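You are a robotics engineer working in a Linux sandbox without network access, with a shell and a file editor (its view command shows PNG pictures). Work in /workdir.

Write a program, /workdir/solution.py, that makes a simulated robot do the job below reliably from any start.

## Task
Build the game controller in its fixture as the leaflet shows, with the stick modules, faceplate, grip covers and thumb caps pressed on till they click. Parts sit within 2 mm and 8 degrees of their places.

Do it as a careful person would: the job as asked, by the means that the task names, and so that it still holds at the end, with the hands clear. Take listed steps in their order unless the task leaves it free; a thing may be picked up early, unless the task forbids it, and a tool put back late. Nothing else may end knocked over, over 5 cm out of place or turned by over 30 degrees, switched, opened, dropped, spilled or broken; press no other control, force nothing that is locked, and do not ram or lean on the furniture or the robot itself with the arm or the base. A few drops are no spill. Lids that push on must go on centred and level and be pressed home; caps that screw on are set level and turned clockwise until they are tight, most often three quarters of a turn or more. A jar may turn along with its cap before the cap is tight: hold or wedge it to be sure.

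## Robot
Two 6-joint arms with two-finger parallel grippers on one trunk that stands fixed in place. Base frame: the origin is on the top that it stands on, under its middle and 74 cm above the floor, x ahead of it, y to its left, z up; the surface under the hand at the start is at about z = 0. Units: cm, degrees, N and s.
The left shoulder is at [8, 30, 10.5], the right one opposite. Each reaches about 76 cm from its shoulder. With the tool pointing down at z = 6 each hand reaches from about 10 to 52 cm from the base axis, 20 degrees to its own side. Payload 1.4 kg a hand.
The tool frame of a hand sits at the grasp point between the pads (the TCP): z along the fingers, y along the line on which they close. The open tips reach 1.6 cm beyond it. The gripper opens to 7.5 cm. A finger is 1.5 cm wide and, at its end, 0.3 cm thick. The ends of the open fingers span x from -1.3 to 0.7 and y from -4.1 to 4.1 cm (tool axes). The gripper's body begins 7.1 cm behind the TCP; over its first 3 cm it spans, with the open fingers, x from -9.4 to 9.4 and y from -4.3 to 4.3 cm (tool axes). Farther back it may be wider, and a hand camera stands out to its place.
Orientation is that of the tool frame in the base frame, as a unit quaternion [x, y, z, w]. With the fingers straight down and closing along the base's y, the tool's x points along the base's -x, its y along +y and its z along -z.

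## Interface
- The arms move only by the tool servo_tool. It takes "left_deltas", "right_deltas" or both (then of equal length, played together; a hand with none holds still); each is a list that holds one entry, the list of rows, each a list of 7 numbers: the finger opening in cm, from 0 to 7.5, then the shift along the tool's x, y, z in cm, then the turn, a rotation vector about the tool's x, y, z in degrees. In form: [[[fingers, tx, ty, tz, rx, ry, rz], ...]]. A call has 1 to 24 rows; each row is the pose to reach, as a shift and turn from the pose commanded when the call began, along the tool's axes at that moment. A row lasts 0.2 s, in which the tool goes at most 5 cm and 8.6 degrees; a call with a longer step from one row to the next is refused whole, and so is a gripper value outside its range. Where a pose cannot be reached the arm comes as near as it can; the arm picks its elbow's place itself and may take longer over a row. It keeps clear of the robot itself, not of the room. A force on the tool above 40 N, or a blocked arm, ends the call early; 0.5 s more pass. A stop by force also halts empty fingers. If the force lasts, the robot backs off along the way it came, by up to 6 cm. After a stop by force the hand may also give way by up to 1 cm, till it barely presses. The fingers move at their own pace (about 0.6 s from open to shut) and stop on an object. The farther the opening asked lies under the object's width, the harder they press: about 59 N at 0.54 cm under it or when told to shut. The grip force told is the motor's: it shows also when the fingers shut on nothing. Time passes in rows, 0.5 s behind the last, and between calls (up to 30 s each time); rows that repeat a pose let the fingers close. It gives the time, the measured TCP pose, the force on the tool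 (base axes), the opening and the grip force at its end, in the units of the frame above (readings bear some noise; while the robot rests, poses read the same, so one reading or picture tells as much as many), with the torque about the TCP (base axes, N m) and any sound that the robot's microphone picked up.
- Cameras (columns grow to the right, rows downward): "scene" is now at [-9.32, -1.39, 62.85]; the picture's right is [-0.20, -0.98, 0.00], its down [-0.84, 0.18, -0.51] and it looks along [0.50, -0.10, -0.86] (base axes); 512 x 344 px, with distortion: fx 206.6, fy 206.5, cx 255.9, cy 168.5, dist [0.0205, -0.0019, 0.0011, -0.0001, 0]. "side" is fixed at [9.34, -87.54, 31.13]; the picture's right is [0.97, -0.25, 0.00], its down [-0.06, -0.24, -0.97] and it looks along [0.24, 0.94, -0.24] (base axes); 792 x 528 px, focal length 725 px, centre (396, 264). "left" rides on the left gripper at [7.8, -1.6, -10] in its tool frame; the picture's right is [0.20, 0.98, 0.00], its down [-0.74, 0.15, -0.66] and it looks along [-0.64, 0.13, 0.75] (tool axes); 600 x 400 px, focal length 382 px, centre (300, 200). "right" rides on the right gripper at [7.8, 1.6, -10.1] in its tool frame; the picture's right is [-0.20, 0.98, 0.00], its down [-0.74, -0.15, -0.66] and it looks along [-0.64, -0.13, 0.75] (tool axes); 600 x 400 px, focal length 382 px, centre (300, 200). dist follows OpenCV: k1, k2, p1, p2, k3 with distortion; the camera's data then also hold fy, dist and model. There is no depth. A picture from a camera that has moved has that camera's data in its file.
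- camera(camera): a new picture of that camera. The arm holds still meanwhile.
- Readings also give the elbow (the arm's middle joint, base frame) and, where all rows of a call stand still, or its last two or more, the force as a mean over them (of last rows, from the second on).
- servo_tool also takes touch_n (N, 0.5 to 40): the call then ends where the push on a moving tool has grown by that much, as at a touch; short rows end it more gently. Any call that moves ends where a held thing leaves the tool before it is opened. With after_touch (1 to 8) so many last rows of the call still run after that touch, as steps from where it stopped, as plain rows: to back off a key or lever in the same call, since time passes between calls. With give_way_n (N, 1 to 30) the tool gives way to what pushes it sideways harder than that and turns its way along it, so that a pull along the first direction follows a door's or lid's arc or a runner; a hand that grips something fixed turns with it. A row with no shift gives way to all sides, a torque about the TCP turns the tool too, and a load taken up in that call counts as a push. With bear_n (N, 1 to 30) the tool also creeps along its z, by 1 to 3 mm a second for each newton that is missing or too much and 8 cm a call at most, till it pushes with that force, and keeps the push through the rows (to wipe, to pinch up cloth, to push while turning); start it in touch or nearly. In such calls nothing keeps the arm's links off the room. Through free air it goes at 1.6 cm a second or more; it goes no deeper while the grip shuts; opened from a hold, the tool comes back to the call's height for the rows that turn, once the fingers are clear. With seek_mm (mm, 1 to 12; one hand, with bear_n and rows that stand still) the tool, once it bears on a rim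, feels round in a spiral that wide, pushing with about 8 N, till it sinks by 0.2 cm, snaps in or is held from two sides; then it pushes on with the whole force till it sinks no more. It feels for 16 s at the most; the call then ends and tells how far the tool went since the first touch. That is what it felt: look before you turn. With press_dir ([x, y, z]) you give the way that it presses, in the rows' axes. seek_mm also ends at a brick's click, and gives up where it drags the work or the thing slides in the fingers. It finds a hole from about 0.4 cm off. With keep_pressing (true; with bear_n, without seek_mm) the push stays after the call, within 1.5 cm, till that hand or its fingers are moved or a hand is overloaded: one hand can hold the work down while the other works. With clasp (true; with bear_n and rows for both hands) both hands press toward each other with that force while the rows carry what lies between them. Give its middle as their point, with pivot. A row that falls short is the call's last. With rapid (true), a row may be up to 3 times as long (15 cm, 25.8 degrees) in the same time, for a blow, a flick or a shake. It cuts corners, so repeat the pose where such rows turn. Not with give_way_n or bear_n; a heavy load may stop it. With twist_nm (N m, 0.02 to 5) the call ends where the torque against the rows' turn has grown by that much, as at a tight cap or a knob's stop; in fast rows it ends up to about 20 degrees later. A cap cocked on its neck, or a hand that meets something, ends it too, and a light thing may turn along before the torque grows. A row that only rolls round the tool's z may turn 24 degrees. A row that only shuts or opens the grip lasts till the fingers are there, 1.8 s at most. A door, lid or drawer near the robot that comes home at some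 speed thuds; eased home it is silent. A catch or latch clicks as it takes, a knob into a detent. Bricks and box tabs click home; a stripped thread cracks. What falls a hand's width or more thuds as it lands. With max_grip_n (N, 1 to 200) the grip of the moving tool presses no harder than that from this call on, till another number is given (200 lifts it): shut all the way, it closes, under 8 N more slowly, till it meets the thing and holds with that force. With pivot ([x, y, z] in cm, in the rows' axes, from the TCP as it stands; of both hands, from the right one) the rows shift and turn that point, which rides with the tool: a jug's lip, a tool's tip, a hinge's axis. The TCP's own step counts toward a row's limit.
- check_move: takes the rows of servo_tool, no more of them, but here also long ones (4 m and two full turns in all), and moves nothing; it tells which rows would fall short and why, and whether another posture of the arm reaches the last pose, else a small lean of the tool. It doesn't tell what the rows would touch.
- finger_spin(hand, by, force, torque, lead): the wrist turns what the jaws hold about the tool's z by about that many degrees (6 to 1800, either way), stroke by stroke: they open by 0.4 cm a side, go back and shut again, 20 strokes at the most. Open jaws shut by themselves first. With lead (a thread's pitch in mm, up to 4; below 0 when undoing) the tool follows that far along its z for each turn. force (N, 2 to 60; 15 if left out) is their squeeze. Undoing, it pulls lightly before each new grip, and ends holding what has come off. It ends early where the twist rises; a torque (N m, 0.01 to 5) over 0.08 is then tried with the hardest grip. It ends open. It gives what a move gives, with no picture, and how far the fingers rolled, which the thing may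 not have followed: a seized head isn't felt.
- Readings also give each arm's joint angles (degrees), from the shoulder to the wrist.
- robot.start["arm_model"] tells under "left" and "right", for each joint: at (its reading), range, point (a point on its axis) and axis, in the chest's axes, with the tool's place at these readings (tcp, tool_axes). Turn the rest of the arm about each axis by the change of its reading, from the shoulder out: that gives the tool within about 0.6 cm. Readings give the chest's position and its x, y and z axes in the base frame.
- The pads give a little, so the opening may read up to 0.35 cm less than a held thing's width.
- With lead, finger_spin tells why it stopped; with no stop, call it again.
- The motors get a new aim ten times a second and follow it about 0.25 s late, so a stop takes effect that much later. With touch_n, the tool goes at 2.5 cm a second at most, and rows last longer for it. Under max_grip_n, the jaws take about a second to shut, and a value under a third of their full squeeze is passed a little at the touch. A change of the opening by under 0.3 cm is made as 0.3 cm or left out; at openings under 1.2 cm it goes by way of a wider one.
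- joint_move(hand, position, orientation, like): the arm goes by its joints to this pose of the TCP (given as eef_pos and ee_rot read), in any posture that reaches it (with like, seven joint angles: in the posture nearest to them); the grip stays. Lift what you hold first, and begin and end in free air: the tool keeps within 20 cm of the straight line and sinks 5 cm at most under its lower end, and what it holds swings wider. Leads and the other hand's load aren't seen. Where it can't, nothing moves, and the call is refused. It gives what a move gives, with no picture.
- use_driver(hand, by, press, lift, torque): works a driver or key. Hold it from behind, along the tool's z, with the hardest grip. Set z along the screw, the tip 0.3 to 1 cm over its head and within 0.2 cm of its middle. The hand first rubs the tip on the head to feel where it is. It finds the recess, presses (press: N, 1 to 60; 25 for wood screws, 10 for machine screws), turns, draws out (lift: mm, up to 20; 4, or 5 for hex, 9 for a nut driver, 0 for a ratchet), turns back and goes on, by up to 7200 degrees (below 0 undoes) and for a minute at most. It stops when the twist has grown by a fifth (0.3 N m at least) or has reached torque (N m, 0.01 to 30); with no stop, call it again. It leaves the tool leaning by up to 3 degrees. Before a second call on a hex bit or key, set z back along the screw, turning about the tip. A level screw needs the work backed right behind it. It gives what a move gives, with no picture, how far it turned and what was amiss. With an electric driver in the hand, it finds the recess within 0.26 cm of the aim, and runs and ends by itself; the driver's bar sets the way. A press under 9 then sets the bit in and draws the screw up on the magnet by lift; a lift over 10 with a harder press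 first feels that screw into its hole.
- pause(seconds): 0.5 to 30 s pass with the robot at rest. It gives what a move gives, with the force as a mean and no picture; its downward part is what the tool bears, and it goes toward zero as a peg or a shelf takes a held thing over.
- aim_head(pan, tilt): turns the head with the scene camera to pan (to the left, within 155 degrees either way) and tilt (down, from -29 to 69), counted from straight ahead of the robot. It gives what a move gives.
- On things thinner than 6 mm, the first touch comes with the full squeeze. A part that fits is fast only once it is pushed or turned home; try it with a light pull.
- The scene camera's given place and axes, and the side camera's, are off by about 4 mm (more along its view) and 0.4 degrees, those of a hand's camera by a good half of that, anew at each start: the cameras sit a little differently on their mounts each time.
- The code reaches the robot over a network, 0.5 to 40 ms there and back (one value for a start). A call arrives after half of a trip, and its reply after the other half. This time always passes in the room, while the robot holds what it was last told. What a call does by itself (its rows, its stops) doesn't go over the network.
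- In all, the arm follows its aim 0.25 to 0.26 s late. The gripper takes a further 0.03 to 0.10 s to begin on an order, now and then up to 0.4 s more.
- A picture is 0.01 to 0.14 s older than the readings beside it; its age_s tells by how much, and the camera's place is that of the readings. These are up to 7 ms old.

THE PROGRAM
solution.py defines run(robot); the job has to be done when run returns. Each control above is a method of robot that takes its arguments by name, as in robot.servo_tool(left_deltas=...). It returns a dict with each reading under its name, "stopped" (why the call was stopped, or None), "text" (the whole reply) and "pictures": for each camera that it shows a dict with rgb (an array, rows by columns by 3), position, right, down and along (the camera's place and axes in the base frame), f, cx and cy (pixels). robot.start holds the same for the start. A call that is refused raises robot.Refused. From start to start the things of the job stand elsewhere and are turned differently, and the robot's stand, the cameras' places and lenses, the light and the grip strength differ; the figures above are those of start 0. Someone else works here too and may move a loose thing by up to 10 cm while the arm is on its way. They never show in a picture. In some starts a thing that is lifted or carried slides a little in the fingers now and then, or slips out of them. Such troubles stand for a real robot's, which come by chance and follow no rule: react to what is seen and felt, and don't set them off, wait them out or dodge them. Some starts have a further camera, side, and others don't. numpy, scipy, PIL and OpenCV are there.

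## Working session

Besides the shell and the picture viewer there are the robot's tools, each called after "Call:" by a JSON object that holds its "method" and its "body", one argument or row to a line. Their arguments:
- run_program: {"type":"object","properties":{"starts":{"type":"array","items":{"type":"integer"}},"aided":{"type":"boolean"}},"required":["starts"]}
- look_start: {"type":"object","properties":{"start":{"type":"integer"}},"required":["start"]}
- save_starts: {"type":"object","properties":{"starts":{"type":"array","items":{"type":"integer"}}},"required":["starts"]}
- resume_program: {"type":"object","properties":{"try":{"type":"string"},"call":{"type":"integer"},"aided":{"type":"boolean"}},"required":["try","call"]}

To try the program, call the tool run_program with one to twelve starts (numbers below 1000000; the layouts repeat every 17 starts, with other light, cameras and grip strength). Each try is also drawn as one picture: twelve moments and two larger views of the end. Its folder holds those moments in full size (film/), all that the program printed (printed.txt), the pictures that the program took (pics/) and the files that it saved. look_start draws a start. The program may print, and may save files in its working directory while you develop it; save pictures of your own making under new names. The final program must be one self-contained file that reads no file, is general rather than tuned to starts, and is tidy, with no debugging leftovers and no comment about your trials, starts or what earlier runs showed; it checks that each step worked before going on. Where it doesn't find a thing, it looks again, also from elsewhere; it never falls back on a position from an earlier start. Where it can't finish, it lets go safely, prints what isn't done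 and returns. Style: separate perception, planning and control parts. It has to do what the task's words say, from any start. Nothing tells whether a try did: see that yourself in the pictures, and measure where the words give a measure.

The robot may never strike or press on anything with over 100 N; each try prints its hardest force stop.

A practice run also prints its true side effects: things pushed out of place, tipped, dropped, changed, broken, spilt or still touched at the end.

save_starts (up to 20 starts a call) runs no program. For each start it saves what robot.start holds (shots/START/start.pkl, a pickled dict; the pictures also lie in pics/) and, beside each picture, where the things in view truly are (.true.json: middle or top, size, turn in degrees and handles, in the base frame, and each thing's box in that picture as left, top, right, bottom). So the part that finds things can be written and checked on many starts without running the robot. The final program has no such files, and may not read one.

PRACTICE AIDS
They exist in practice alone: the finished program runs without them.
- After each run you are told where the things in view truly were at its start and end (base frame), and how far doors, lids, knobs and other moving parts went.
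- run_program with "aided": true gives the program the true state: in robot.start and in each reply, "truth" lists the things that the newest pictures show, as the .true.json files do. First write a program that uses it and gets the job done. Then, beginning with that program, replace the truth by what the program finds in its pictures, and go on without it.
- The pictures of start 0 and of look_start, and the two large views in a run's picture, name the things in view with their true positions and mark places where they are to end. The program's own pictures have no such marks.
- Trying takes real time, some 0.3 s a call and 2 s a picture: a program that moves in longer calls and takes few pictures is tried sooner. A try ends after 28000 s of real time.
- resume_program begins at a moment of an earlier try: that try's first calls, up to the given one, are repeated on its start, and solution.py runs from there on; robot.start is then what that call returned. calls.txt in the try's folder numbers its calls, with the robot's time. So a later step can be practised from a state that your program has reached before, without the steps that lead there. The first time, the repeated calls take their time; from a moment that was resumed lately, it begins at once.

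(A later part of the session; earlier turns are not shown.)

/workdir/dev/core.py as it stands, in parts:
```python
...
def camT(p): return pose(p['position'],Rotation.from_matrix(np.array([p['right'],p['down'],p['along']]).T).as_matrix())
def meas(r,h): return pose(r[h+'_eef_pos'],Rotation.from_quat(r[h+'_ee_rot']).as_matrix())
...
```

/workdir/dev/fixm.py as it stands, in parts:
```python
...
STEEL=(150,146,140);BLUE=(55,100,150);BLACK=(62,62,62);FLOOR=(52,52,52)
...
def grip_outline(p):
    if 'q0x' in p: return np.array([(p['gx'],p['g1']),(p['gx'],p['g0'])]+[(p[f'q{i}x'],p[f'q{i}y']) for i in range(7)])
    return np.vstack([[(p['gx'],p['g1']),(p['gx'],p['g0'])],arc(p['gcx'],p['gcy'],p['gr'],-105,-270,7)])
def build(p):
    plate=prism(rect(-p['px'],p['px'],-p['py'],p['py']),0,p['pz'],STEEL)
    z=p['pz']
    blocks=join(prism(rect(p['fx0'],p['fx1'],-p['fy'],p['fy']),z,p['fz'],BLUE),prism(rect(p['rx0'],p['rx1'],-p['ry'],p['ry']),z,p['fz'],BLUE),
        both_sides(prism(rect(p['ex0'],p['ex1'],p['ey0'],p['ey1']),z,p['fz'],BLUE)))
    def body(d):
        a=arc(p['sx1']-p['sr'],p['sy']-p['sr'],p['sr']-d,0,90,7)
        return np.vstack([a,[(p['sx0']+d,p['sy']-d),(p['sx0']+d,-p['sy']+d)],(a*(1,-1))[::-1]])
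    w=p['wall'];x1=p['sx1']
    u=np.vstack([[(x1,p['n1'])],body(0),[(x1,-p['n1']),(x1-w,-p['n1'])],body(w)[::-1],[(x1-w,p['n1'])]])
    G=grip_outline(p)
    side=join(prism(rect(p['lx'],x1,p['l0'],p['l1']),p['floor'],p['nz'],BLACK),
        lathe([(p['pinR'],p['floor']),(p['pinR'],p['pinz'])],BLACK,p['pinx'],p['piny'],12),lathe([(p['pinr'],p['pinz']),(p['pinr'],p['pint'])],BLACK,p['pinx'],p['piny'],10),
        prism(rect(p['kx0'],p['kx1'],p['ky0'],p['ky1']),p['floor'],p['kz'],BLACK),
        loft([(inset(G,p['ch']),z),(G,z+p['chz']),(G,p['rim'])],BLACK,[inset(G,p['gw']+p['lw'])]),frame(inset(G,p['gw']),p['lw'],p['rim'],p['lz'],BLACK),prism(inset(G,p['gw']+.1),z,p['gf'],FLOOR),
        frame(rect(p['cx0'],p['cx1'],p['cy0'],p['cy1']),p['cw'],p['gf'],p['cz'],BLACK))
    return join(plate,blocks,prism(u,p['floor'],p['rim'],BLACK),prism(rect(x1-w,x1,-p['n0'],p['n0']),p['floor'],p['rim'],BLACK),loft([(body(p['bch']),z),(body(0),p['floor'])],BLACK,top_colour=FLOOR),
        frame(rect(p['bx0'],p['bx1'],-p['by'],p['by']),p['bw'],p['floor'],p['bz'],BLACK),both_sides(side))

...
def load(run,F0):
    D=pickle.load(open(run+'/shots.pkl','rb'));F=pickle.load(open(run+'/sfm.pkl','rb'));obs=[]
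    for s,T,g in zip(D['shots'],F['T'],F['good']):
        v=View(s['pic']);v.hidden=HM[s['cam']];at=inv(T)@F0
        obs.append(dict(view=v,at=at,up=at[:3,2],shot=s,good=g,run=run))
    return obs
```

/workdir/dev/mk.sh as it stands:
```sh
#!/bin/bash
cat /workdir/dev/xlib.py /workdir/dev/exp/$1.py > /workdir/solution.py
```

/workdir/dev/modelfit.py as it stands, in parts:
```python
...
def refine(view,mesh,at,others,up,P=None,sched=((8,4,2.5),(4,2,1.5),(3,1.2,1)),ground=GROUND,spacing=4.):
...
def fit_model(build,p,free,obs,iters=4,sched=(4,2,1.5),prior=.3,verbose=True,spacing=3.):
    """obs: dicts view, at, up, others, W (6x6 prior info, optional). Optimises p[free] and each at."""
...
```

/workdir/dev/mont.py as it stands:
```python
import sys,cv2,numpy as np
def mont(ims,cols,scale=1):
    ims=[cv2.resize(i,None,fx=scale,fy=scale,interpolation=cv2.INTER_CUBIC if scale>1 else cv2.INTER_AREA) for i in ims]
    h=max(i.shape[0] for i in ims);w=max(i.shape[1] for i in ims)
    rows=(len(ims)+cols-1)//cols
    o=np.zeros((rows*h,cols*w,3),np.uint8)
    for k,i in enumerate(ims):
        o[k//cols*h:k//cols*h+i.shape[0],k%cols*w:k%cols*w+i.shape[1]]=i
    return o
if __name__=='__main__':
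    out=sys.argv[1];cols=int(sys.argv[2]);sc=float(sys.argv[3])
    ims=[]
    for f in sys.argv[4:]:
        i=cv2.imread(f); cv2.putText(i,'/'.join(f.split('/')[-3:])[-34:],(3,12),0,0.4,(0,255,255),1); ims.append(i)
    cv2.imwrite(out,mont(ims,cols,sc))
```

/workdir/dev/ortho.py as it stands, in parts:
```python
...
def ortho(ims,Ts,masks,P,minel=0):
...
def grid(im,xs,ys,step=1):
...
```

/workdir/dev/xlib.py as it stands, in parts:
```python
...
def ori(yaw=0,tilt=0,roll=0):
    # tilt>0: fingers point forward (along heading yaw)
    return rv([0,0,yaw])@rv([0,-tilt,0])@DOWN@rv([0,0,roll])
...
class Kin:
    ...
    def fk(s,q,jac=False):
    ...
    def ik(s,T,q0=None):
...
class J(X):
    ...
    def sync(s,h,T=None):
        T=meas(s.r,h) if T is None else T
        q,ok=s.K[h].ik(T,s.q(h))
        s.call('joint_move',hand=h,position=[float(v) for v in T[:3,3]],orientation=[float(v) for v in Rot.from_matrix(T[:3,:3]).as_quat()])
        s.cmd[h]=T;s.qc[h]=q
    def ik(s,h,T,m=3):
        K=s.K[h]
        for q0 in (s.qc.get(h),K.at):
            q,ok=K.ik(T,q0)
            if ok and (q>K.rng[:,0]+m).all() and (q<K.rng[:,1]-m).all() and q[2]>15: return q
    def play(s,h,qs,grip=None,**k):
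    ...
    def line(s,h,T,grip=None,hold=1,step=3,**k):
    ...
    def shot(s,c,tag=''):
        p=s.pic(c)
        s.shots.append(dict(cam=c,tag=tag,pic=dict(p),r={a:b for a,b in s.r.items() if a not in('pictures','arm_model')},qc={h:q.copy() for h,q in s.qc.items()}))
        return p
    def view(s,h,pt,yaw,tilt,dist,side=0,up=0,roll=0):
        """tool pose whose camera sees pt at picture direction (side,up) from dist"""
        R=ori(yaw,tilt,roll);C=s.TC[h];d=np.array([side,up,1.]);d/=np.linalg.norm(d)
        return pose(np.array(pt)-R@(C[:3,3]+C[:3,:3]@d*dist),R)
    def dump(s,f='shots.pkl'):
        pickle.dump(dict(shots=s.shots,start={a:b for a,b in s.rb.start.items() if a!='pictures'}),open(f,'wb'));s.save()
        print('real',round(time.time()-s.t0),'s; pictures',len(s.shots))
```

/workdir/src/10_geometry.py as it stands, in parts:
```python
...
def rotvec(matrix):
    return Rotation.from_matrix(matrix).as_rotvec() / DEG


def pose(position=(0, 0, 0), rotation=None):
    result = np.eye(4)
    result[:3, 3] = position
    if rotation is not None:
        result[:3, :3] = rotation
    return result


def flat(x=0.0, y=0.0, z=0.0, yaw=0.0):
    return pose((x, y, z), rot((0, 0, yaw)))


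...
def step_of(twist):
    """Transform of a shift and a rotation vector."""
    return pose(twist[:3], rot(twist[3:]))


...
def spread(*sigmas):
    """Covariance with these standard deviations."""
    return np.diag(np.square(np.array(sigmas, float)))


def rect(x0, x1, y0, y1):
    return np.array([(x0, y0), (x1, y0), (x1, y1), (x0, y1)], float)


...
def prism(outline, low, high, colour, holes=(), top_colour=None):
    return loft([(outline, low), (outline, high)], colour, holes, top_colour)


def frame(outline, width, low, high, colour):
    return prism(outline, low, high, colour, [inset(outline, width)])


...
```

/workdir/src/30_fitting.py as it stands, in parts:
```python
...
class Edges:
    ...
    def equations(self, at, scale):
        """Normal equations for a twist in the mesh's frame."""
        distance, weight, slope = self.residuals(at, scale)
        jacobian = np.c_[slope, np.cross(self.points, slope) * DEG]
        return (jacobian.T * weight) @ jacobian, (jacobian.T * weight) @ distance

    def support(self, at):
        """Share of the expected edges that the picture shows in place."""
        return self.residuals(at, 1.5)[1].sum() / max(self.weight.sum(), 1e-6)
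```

View /workdir/dev/v/a.png

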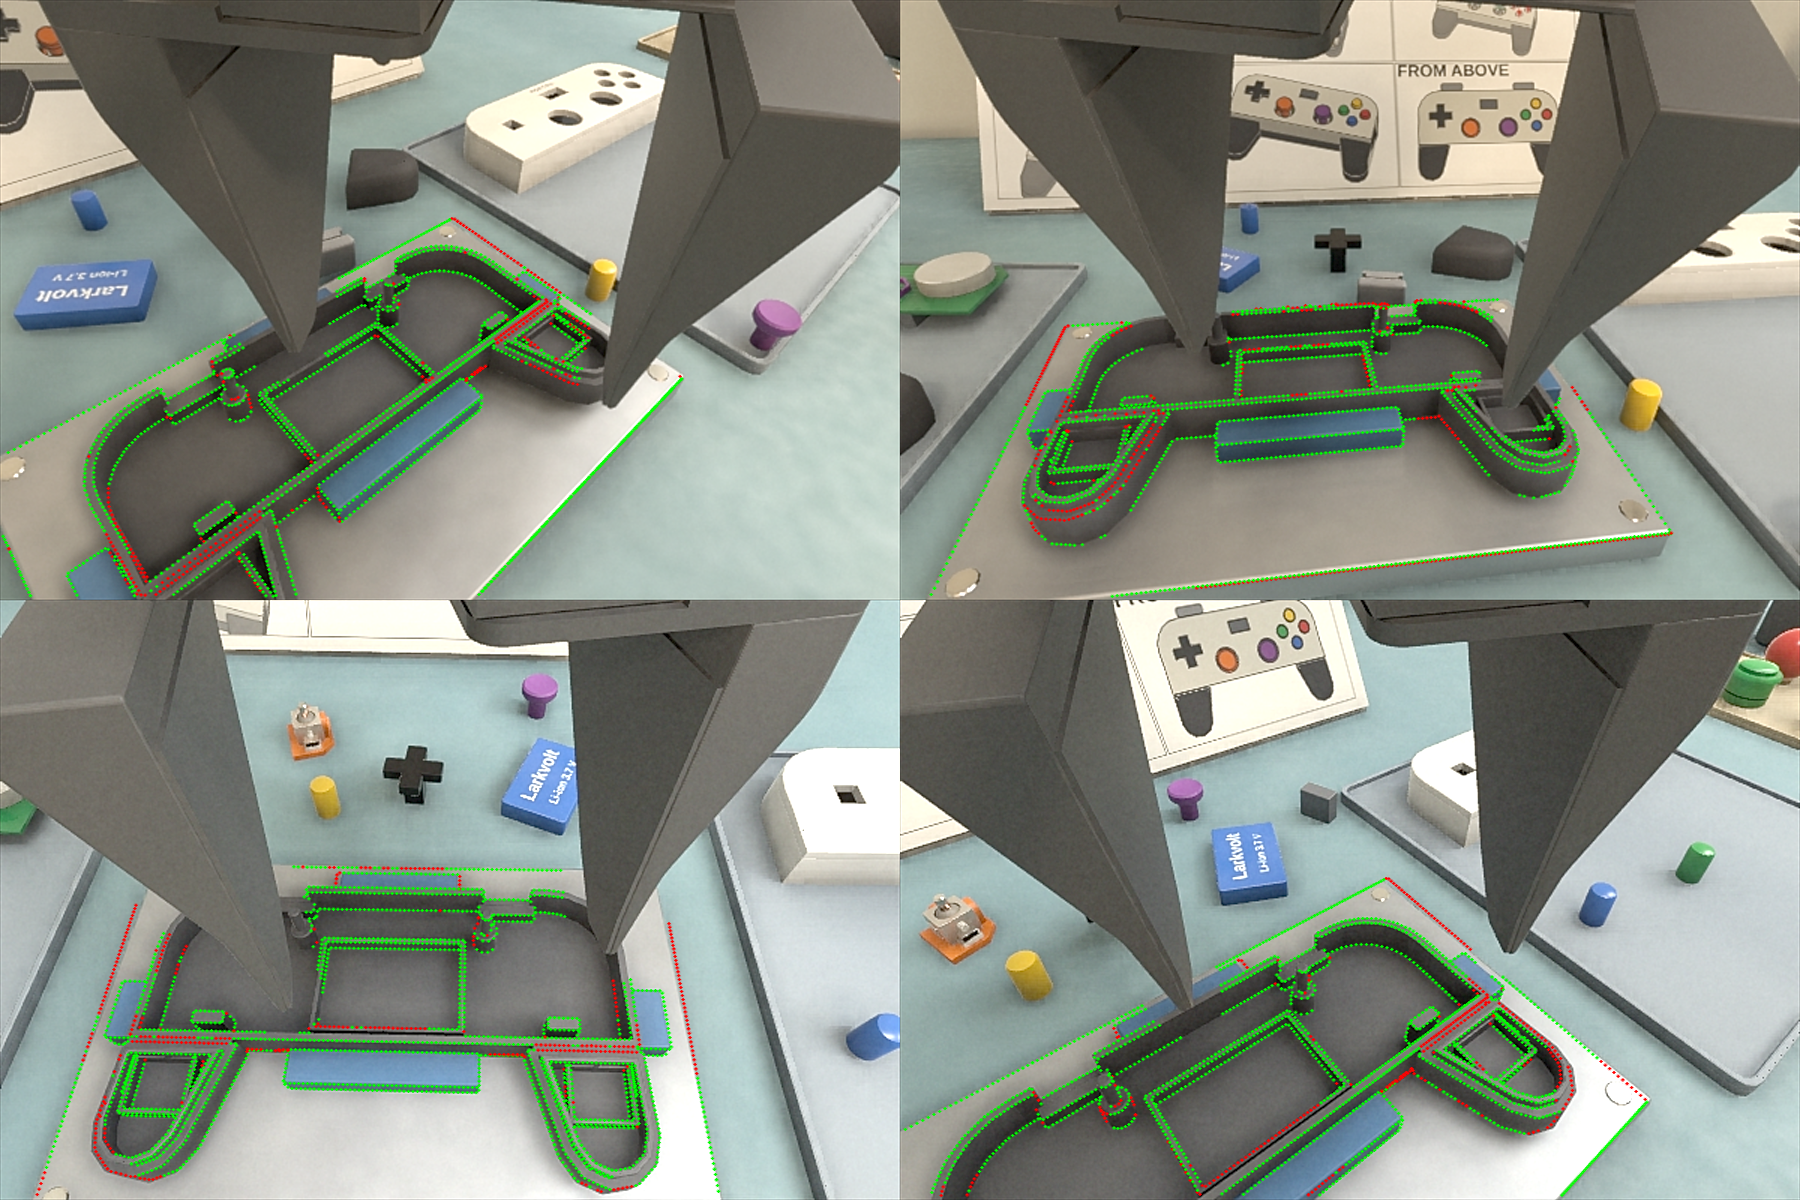

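```bash
cd /workdir/dev; sed -i "s/plate=prism(rect(-p\['px'\],p\['px'\],-p\['py'\],p\['py'\]),0,p\['pz'\],STEEL)/plate=prism(rect(p['px0'],p['px1'],-p['py'],p['py']),p['pb'],p['pz'],STEEL)/" fixm.py
cat > f3.py <<'E'
from fixm import *
from ortho import ortho,grid
p,ats=pickle.load(open('fix2.pkl','rb'))
dz=.8-p['pz']
for k in ('pz','rim','floor','nz','bz','pinz','pint','kz','fz','lz','gf','cz'): p[k]+=dz
p.update(px0=-6.3,px1=6.45,pb=0.,py=9.9,bch=.05);p.pop('px')
obs=sum([load(f'/workdir/runs/006_start{run}',np.eye(4)) for run in(9,0,6)],[])
for o,a in zip(obs,ats): o['at']=a@flat(z=-dz)
free=[k for k in p if k not in('sy','sx0','ga0','ga1','scx','scy','scr','gcx','gcy','gr','rx0','pz','pb')]
p=fit_model(build,p,free,obs[::2],3,(4,2,1.2))
mesh=build(p)
for o in obs: o['at'],o['E'],H=refine(o['view'],mesh,o['at'],[],o['up'],spread(1,1,1,2,2,2))
pickle.dump((p,[(o['at']) for o in obs]),open('/workdir/dev/fix3.pkl','wb'))
O=[]
ob=obs[80:160]
def ort(xs,ys,z,gain=120,minel=50):
    P=np.dstack([*np.meshgrid(xs,ys,indexing='ij'),np.full((len(xs),len(ys)),z)])
    o=ortho([o['view'].rgb for o in ob]*2,[inv(o['at']) for o in ob]+[np.diag([1,-1,1,1.])@inv(o['at']) for o in ob],[o['view'].hidden.astype(np.uint8) for o in ob]*2,P,minel)
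    return grid((255*np.clip(o/gain,0,1)**.8).astype(np.uint8)[...,::-1],xs,ys,.5)
xs=np.arange(.2,-5.6,-.01);ys=np.arange(9,3.8,-.01)
O=[ort(xs,ys,z) for z in(p['gf'],p['rim'],p['lz'])]
ob=[o for o in ob if inv(o['at'])[0,3]<-9]
ys=np.arange(11,-4.6,-.01);zs=np.arange(1.6,-.6,-.01)
Y,Z=np.meshgrid(ys,zs);P=np.dstack([np.full_like(Y,p['px0']),Y,Z])
o=ortho([o['view'].rgb for o in ob],[inv(o['at']) for o in ob],[o['view'].hidden.astype(np.uint8) for o in ob],P,0)
cv2.imwrite('/workdir/dev/v/a.png',np.vstack([np.hstack(O),grid(o.astype(np.uint8)[...,::-1],zs,ys,.5)[:,:1560]]))
E
time python3 f3.py
```

```text
it 0 rms 0.324 support 0.725
it 1 rms 0.307 support 0.747
it 2 rms 0.306 support 0.746
py=10.056, sx1=4.798, sr=2.496, wall=0.246, rim=2.336, floor=1.134, n0=3.189, n1=4.894, nz=1.616, l0=3.034, l1=5.053, lx=4.144, bx0=-0.354, bx1=3.069, by=2.521, bw=0.151, bz=1.622, pinx=3.193, piny=3.233, pinR=0.398, pinr=0.191, pinz=2.057, pint=3.188, kx0=-0.353, kx1=0.043, ky0=5.161, ky1=6.160, kz=2.144, fx0=-2.037, fx1=-1.018, fy=3.001, fz=1.688, rx1=5.880, ry=2.195, ex0=-0.720, ex1=1.244, ey0=8.049, ey1=9.072, g0=4.453, g1=7.974, gx=-1.084, gw=0.262, lw=0.174, lz=2.637, gf=1.848, cx0=-3.195, cx1=-1.356(?0.30), cy0=5.595, cy1=7.543, cw=0.129, cz=2.289, ch=0.355, chz=0.443, bch=0.242, q0x=-3.968, q0y=5.346, q1x=-4.593, q1y=5.802, q2x=-4.769(?0.05), q2y=6.232(?0.14), q3x=-4.883, q3y=6.533, q4x=-4.746, q4y=7.288, q5x=-4.227, q5y=7.865, q6x=-3.482, q6y=8.079, px0=-6.168, px1=6.838
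real	0m33.655s
user	0m36.231s
sys	0m2.624s
```

View /workdir/dev/v/a.png

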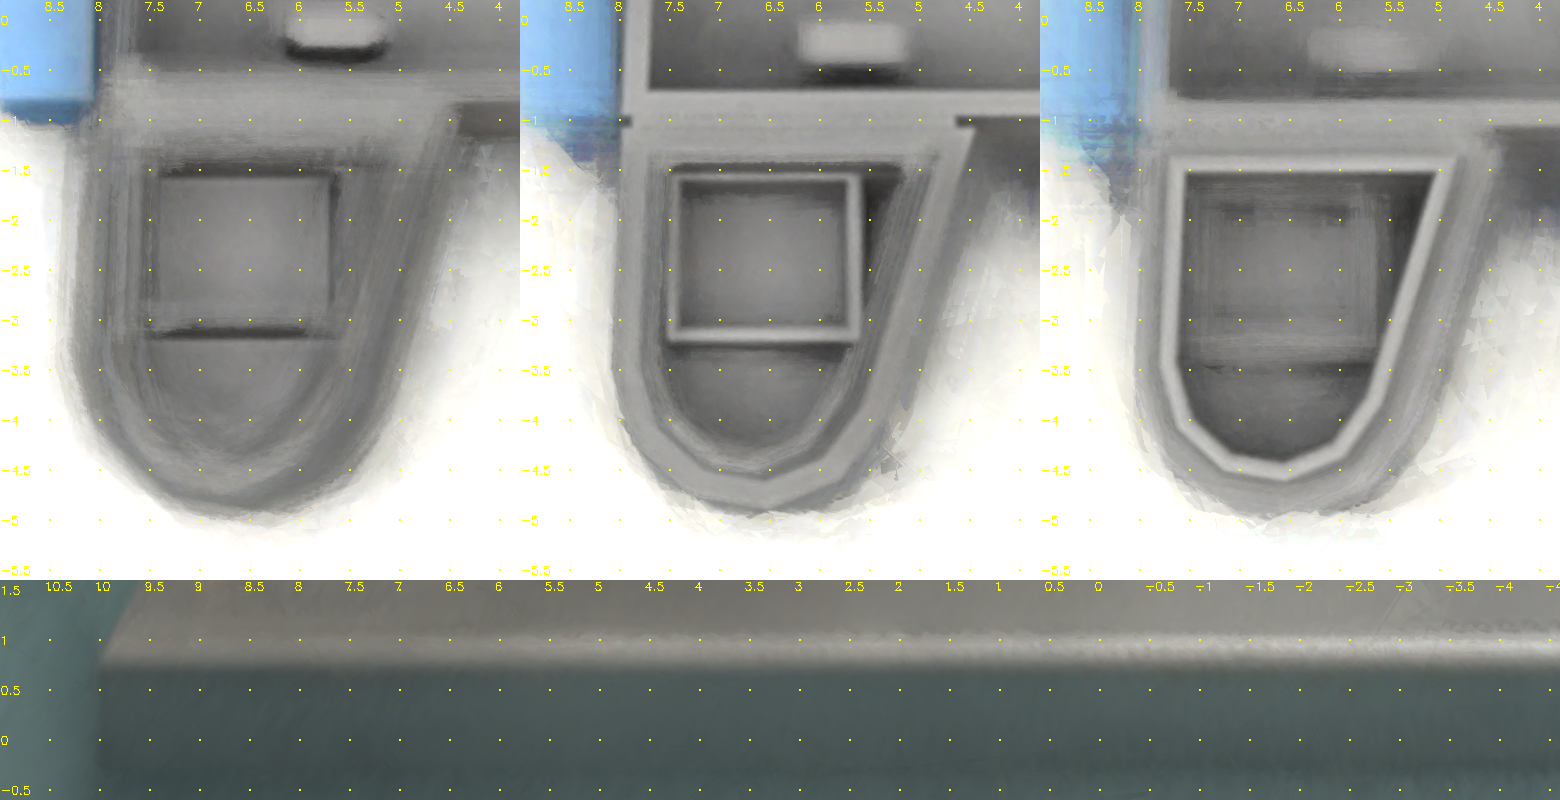

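```bash
cd /workdir/dev; python3 - <<'E'
s=open('fixm.py').read()
s=s.replace("for i in range(7)])","for i in (0,1,3,4,5,6)])")
s=s.replace("p['pb'],p['pz'],STEEL)","p['pb'],p['pz'],(100,125,125),top_colour=STEEL);k=plate.edges[:,:,2].min(1)>.5;plate.edges=plate.edges[k];plate.edge_normals=plate.edge_normals[k]")
s=s.replace("frame(rect(p['cx0'],p['cx1'],p['cy0'],p['cy1']),p['cw'],p['gf'],p['cz'],BLACK))","frame(rect(p['cx0'],p['cx1'],p['cy0'],p['cy1']),p['cw'],p['gf'],p['cz'],BLACK),prism(rect(p['gx']-.05,p['sx0']+.05,4.6,7.85),z,p['rim'],BLACK))")
open('fixm.py','w').write(s)
E
cat > f4.py <<'E'
from fixm import *
p,ats=pickle.load(open('fix3.pkl','rb'))
dz=.2
for k in ('pz','rim','floor','nz','bz','pinz','pint','kz','fz','lz','gf','cz'): p[k]+=dz
p.update(cx1=-1.5,gf=2.05,rx0=4.86);p.pop('q2x');p.pop('q2y')
obs=sum([load(f'/workdir/runs/006_start{run}',np.eye(4)) for run in(9,0,6)],[])
for o,a in zip(obs,ats): o['at']=a@flat(z=-dz)
free=[k for k in p if k not in('sy','sx0','ga0','ga1','scx','scy','scr','gcx','gcy','gr','rx0','pz','pb')]
p=fit_model(build,p,free,obs,3,(3,1.5,1.))
pickle.dump((p,[(o['at']) for o in obs]),open('/workdir/dev/fix4.pkl','wb'))
pickle.dump([dict(at=o['at'],sup=o['E'].support(o['at']),H=o['E'].equations(o['at'],1)[0],r=o['shot']['r'],qc=o['shot']['qc'],cam=o['shot']['cam'],T0=camT(o['shot']['pic']),run=o['run']) for o in obs],open('poses.pkl','wb'))
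E
time python3 f4.py
cat > cal1.py <<'E'
from core import *
from xlib import Kin
from scipy.optimize import least_squares
O=pickle.load(open('poses.pkl','rb'))
IDX=[0,1,3,4,5,6]
def bestq(K,r,h):
    q=np.array(r[h+'_joint angles'])[IDX];q0=q.copy();M=meas(r,h)
    C,J=K.fk(q,True);e=np.r_[M[:3,3]-C[:3,3],rotvec(M[:3,:3]@C[:3,:3].T)];J=J*np.r_[[DEG]*3,1,1,1][:,None]
    w=1/np.array([.012]*3+[.06]*3)**2
    return q+np.linalg.solve((J.T*w)@J+np.eye(6)/.03**2,(J.T*w)@e),e
for run in(9,0,6):
    run=f'/workdir/runs/006_start{run}';st=pickle.load(open(run+'/shots.pkl','rb'))['start']
    for h in('right','left'):
        K=Kin(st['arm_model'][h],np.array(st['chest position']))
        ob=[o for o in O if o['run']==run and o['cam']==h and o['sup']>.5]
        Q=np.array([bestq(K,o['r'],h)[0] for o in ob]);fe=np.array([bestq(K,o['r'],h)[1] for o in ob])
        TC=inv(meas(ob[0]['r'],h))@ob[0]['T0']
        F0=np.mean([(o['T0']@o['at'])[:3,3] for o in ob],0)
        # per picture joint errors (fixture pose & hand-eye common)
        def res(x,full=False):
            F=flat(x[0],x[1],0,x[2]);he=TC@step_of(x[3:9]);R=[]
            for o,q in zip(ob,Q):
                T=F@inv(o['at'])@inv(he);qq=q+x[9:15]
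                C,J=K.fk(qq,True);e=np.r_[T[:3,3]-C[:3,3],rotvec(T[:3,:3]@C[:3,:3].T)]
                R.append(np.linalg.solve(J*np.r_[[DEG]*3,1,1,1][:,None],e) if full else e*[10,10,10,3,3,3])
            return np.array(R) if full else np.r_[np.ravel(R),x[3:9]/.25,x[9:]/3,x[2]/.5]
        s=least_squares(res,np.r_[F0[:2],np.zeros(13)]);x=s.x
        print(run[-6:],h,len(ob),'fkerr',fe.std(0),'F',x[:3],'he',x[3:9],'off',x[9:])
        e=s.fun[:6*len(ob)].reshape(-1,6)/[10,10,10,3,3,3];dq=res(x,True);print('    res',e.std(0),'dq',dq.std(0))
        lag=np.array([o['qc'][h] for o in ob])-Q
        print('    corr lag',np.array([np.polyfit(lag[:,j],dq[:,j],1)[0] for j in range(6)]),np.array([np.corrcoef(lag[:,j],dq[:,j])[0,1] for j in range(6)]))
E
python3 cal1.py
```

```text
it 0 rms 0.271 support 0.785
it 1 rms 0.27 support 0.788
it 2 rms 0.27 support 0.789
py=10.062, sx1=4.802, sr=2.491, wall=0.247, rim=2.541, floor=1.338, n0=3.187, n1=4.896, nz=1.820, l0=3.034, l1=5.054, lx=4.147, bx0=-0.352, bx1=3.072, by=2.523, bw=0.151, bz=1.825, pinx=3.196, piny=3.235, pinR=0.397, pinr=0.193, pinz=2.256, pint=3.392, kx0=-0.352, kx1=0.044, ky0=5.164, ky1=6.163, kz=2.347, fx0=-2.038, fx1=-1.017, fy=3.004, fz=1.891, rx1=5.884, ry=2.195, ex0=-0.721, ex1=1.248, ey0=8.053, ey1=9.075, g0=4.452, g1=7.978, gx=-1.081, gw=0.261, lw=0.176, lz=2.841, gf=2.056, cx0=-3.195, cx1=-1.459, cy0=5.597, cy1=7.546, cw=0.131, cz=2.491, ch=0.358, chz=0.443, bch=0.247, q0x=-3.966, q0y=5.347, q1x=-4.596, q1y=5.807, q3x=-4.885, q3y=6.528, q4x=-4.748, q4y=7.293, q5x=-4.227, q5y=7.869, q6x=-3.483, q6y=8.084, px0=-6.170, px1=6.846
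start9 right 39 fkerr [0.022 0.023 0.024 0.056 0.062 0.056] F [30.608  4.18  -0.005] he [ 0.31   0.086 -0.194 -0.088 -0.09  -0.149] off [0.192 0.391 1.088 0.743 0.537 1.569]
    res [0.098 0.082 0.072 0.182 0.133 0.195] dq [0.186 0.164 0.251 0.216 0.146 0.156]
    corr lag [-0.514 -0.02   0.023 -0.044 -0.177 -0.042] [-0.876 -0.139  0.097 -0.132 -0.658 -0.163]
start9 left 40 fkerr [0.022 0.018 0.023 0.049 0.065 0.062] F [32.295  3.968 -0.008] he [-0.074  0.194 -0.582 -0.001  0.175  0.177] off [-0.283  0.205  0.62  -2.779 -0.219 -0.274]
    res [0.07  0.084 0.07  0.183 0.159 0.176] dq [0.166 0.192 0.257 0.239 0.161 0.178]
    corr lag [-0.315 -0.033 -0.027 -0.134 -0.108 -0.097] [-0.552 -0.192 -0.111 -0.386 -0.507 -0.341]
start0 right 40 fkerr [0.019 0.025 0.019 0.065 0.061 0.081] F [30.696 -6.109  0.002] he [ 0.082 -0.    -0.304 -0.118 -0.067 -0.087] off [-0.089  0.228  1.594  0.061  0.066 -0.449]
    res [0.08  0.082 0.09  0.191 0.193 0.236] dq [0.213 0.171 0.206 0.222 0.169 0.173]
    corr lag [-0.406 -0.003 -0.019 -0.176 -0.187 -0.116] [-0.789 -0.016 -0.084 -0.565 -0.749 -0.449]
start0 left 40 fkerr [0.02  0.022 0.024 0.061 0.066 0.06 ] F [30.383 -6.05   0.004] he [ 0.271  0.022 -0.556  0.047  0.014 -0.071] off [0.131 0.674 0.799 1.725 1.029 1.197]
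    res [0.077 0.06  0.079 0.18  0.204 0.195] dq [0.159 0.175 0.277 0.302 0.19  0.17 ]
    corr lag [-0.655  0.005  0.089  0.009 -0.243 -0.15 ] [-0.786  0.033  0.314  0.02  -0.854 -0.623]
start6 right 40 fkerr [0.021 0.022 0.019 0.045 0.054 0.057] F [30.76   3.907  0.016] he [-0.037  0.041 -0.375 -0.422 -0.181 -0.149] off [-0.581  0.193  1.292  0.612 -0.11  -0.046]
    res [0.072 0.078 0.082 0.177 0.19  0.247] dq [0.132 0.227 0.404 0.328 0.159 0.2  ]
    corr lag [-0.316 -0.006  0.031 -0.086 -0.105 -0.196] [-0.722 -0.033  0.063 -0.16  -0.51  -0.603]
start6 left 40 fkerr [0.023 0.024 0.025 0.061 0.051 0.05 ] F [32.676  3.989  0.016] he [ 0.028  0.339 -0.411  0.081 -0.227 -0.225] off [ 0.59   0.345  0.082 -3.357  2.572  1.804]
    res [0.08  0.074 0.041 0.165 0.153 0.183] dq [0.186 0.155 0.195 0.23  0.149 0.124]
    corr lag [-0.376 -0.004  0.022 -0.117 -0.137 -0.082] [-0.799 -0.024  0.111 -0.399 -0.612 -0.462]
real	0m23.501s
user	0m28.630s
sys	0m1.593s
```

```bash
cd /workdir; cat > dev/exp/e4.py <<'E'
def run(robot):
    x=J(robot)
    rg=np.random.default_rng(1)
    for h in('left','right'): x.sync(h)
    home={h:x.cmd[h].copy() for h in x.cmd}
    s0=abs(robot.start['head pan, tilt'][0]+11.8)<.1
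    for h,sg in(('right',-1),('left',1)):
        x.line(h,pose([24,sg*40,9],ori(sg*20,0)),hold=2)
        for g in(7.5,6,4.5,3,2,1.2,0,7.5):
            x.play(h,[x.qc[h]]*4,grip=g);x.shot(h,'finger')
        x.line(h,home[h])
    h,sg=('right',-1) if s0 else ('left',1)
    want=['battery pack','direction pad','yellow face button','centre button','orange stick module','white faceplate','orange thumb cap'] if s0 else ['main circuit board','rumble motor','shoulder button','left grip cover','orange stick module']
    for t in robot.start['truth']:
        if t['name'] not in want: continue
        V=[];big=t['size'][0]>10
        for _ in range(1500):
            pt=np.array(t['centre'])+([0,rg.uniform(-5,5),0] if big else 0)
            T=x.view(h,pt,rg.uniform(-150,150),rg.uniform(-25,35),rg.uniform(13,18) if big else rg.uniform(10,15),rg.uniform(-.1,.1),rg.uniform(-.38,-.1))
            pts=np.array([[0,4,1.6],[0,-4,1.6],[-9.4,4.3,-7.1],[-9.4,-4.3,-7.1],[10,0,-9]])@T[:3,:3].T+T[:3,3]
            if pts[:,2].min()<4.6 or pts[:,0].max()>52 or pts[:,0].min()<10 or (sg*pts[:,1]).min()<-15: continue
            q=x.ik(h,T)
            if q is not None:
                d=(T@x.TC[h])[:3,3]-pt;V.append((q,T,d/np.linalg.norm(d)))
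            if len(V)==70: break
        if not V: continue
        W=[V.pop(int(np.argmax([v[2][2] for v in V])))]
        while V and len(W)<(16 if big else 10):
            W.append(V.pop(int(np.argmax([min(np.linalg.norm(v[2]-w[2]) for w in W) for v in V]))))
        while W:
            i=np.argmin([np.abs(w[0]-x.qc[h]).max() for w in W]);q,T,_=W.pop(i)
            x.line(h,T,hold=2);x.shot(h,t)
    x.line(h,home[h])
    # the other hand's fingers
    o='left' if s0 else 'right'
    for yaw,tilt,g in((sg*10,10,7.5),(sg*10,10,2.),(sg*90,25,2.),(sg*90,25,7.5)):
        T=pose([30,-sg*6,11],ori(yaw,tilt))
        if x.line(o,T,grip=g,hold=3) is None: print('no',yaw);continue
        for yw,tl,d in((-sg*60,40,21),(-sg*85,48,20),(-sg*40,45,21)):
            if x.line(h,x.view(h,[30,-sg*6,12],yw,tl,d,0,-.15),hold=2) is None: print('no view',yw);continue
            x.shot(h,'other')
        x.line(h,home[h])
    x.dump()
E
dev/mk.sh e4
```

```text
(no output)
```

Call:
{"method": "run_program", "body": {
  "starts": [0,9],
  "aided": true
}}

```text
start 0: the program ran to its end; ended at 125 s after 104 calls; force stops 0; side effects: none; picture: runs/007_start0/film.png
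truly, at the start (base frame, cm): battery pack middle [43.4, -12.3, 0.5], turned -24.0 degrees; main circuit board middle [41.6, 17.2, 1.8], turned -90.0 degrees; rumble motor middle [19.7, 21.7, 0.7], turned 141.0 degrees; shoulder button middle [41.1, 28.2, 1.1], turned -147.0 degrees; rumble motor middle [26.4, 32.1, 0.7], turned 128.0 degrees; shoulder button middle [50.0, 6.1, 0.8], turned 97.0 degrees; yellow face button middle [42.1, -2.3, 0.9], turned -110.0 degrees; red face button middle [20.4, -33.1, 0.9], turned -147.0 degrees; blue face button middle [31.4, -22.1, 1.3], turned 135.0 degrees; green face button middle [30.3, -28.2, 1.3], turned 12.0 degrees; direction pad middle [43.0, -6.2, 1.0], turned 174.0 degrees; centre button middle [45.0, -17.5, 0.8], turned 21.0 degrees; white faceplate middle [40.9, -29.2, 1.5], turned -90.0 degrees; orange stick module middle [46.7, -0.8, 1.1], turned -163.0 degrees; orange thumb cap middle [18.0, -6.2, 0.9], turned 178.0 degrees; left grip cover middle [33.8, 20.7, 1.4], turned 116.0 degrees
truly, at the end (base frame, cm): battery pack middle [43.4, -12.3, 0.5], turned -24.0 degrees; main circuit board middle [41.6, 17.2, 1.8], turned -90.0 degrees; rumble motor middle [19.7, 21.7, 0.7], turned 141.0 degrees; shoulder button middle [41.1, 28.2, 1.1], turned -147.0 degrees; rumble motor middle [26.4, 32.1, 0.7], turned 128.0 degrees; shoulder button middle [50.0, 6.1, 0.8], turned 97.0 degrees; yellow face button middle [42.1, -2.3, 0.9], turned -110.0 degrees; red face button middle [20.4, -33.1, 0.9], turned -147.0 degrees; blue face button middle [31.4, -22.1, 1.3], turned 135.0 degrees; green face button middle [30.3, -28.2, 1.3], turned 12.0 degrees; direction pad middle [43.0, -6.2, 1.0], turned 174.0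 degrees; centre button middle [45.0, -17.5, 0.8], turned 21.0 degrees; white faceplate middle [40.9, -29.2, 1.5], turned -90.0 degrees; orange stick module middle [46.7, -0.8, 1.1], turned -163.0 degrees; orange thumb cap middle [18.0, -6.2, 0.9], turned 178.0 degrees; left grip cover middle [33.8, 20.7, 1.4], turned 116.0 degrees
real 42 s; pictures 44

start 9: the program ran to its end; ended at 128 s after 106 calls; force stops 0; side effects: none; picture: runs/007_start9/film.png
truly, at the start (base frame, cm): battery pack middle [44.7, 8.5, 0.5], turned 56.0 degrees; main circuit board middle [42.4, 25.4, 1.8], turned -97.0 degrees; rumble motor middle [18.3, 31.0, 0.7], turned -59.0 degrees; shoulder button middle [24.0, 43.4, 0.8], turned 178.0 degrees; rumble motor middle [29.0, 26.4, 1.1], turned -160.0 degrees; shoulder button middle [40.1, -0.2, 0.8], turned 77.0 degrees; yellow face button middle [30.7, -8.3, 0.9], turned 177.0 degrees; red face button middle [11.6, -16.9, 0.9], turned -111.0 degrees; blue face button middle [49.9, 6.4, 0.9], turned 180.0 degrees; green face button middle [15.2, -21.6, 0.9], turned 133.0 degrees; direction pad middle [44.2, 1.5, 1.0], turned -96.0 degrees; centre button middle [33.2, -33.5, 0.8], turned 87.0 degrees; white faceplate middle [40.9, -19.2, 1.5], turned -90.0 degrees; orange stick module middle [17.9, 0.9, 1.1], turned 166.0 degrees; orange thumb cap middle [29.9, -18.4, 1.3], turned -32.0 degrees; left grip cover middle [32.7, 19.4, 1.4], turned 70.0 degrees
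truly, at the end (base frame, cm): battery pack middle [44.7, 8.5, 0.5], turned 56.0 degrees; main circuit board middle [42.4, 25.4, 1.8], turned -97.0 degrees; rumble motor middle [18.3, 31.0, 0.7], turned -59.0 degrees; shoulder button middle [24.0, 43.4, 0.8], turned 178.0 degrees; rumble motor middle [29.0, 26.4, 1.1], turned -160.0 degrees; shoulder button middle [40.1, -0.2, 0.8], turned 77.0 degrees; yellow face button middle [30.7, -8.3, 0.9], turned 177.0 degrees; red face button middle [11.6, -16.9, 0.9], turned -111.0 degrees; blue face button middle [49.9, 6.4, 0.9], turned 180.0 degrees; green face button middle [15.2, -21.6, 0.9], turned 133.0 degrees; direction pad middle [44.2, 1.5, 1.0], turned -96.0 degrees; centre button middle [33.2, -33.5, 0.8], turned 87.0 degrees; white faceplate middle [40.9, -19.2, 1.5], turned -90.0 degrees; orange stick module middle [17.9, 0.9, 1.1], turned 166.0 degrees; orange thumb cap middle [29.9, -18.4, 1.3], turned -32.0 degrees; left grip cover middle [32.7, 19.4, 1.4], turned 70.0 degrees
real 44 s; pictures 45
```

```bash
cd /workdir; python3 - <<'E'
s=open('dev/exp/e4.py').read()
a=s.index("    for h,sg in(('right',-1),('left',1)):");b=s.index("    h,sg=('right',-1) if s0")
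s=s[:a]+s[b:s.index("    # the other hand")]+"    x.dump()\n"
s=s.replace("rg.uniform(10,15)","rg.uniform(12,18)").replace("<4.6","<4.3").replace("rg.uniform(-.38,-.1)","rg.uniform(-.36,-.05)").replace("'white faceplate',","").replace("'main circuit board',","").replace("range(1500)","range(6000)")
open('dev/exp/e5.py','w').write(s)
E
dev/mk.sh e5; cd dev; python3 - <<'E'
from core import *
S=pickle.load(open('../runs/007_start0/shots.pkl','rb'))['shots']
ims=[s['pic']['rgb'][::-1,::-1,::-1] for s in S if s['tag']=='other']
ims=[ims[k] for k in(0,1,4,6,7,8,9,10)]+[S[6]['pic']['rgb'][::-1,::-1,::-1]]
cv2.imwrite('v/a.png',mont([(255*np.clip(i/200,0,1)**.7).astype(np.uint8) for i in ims],3))
E
```

```text
(no output)
```

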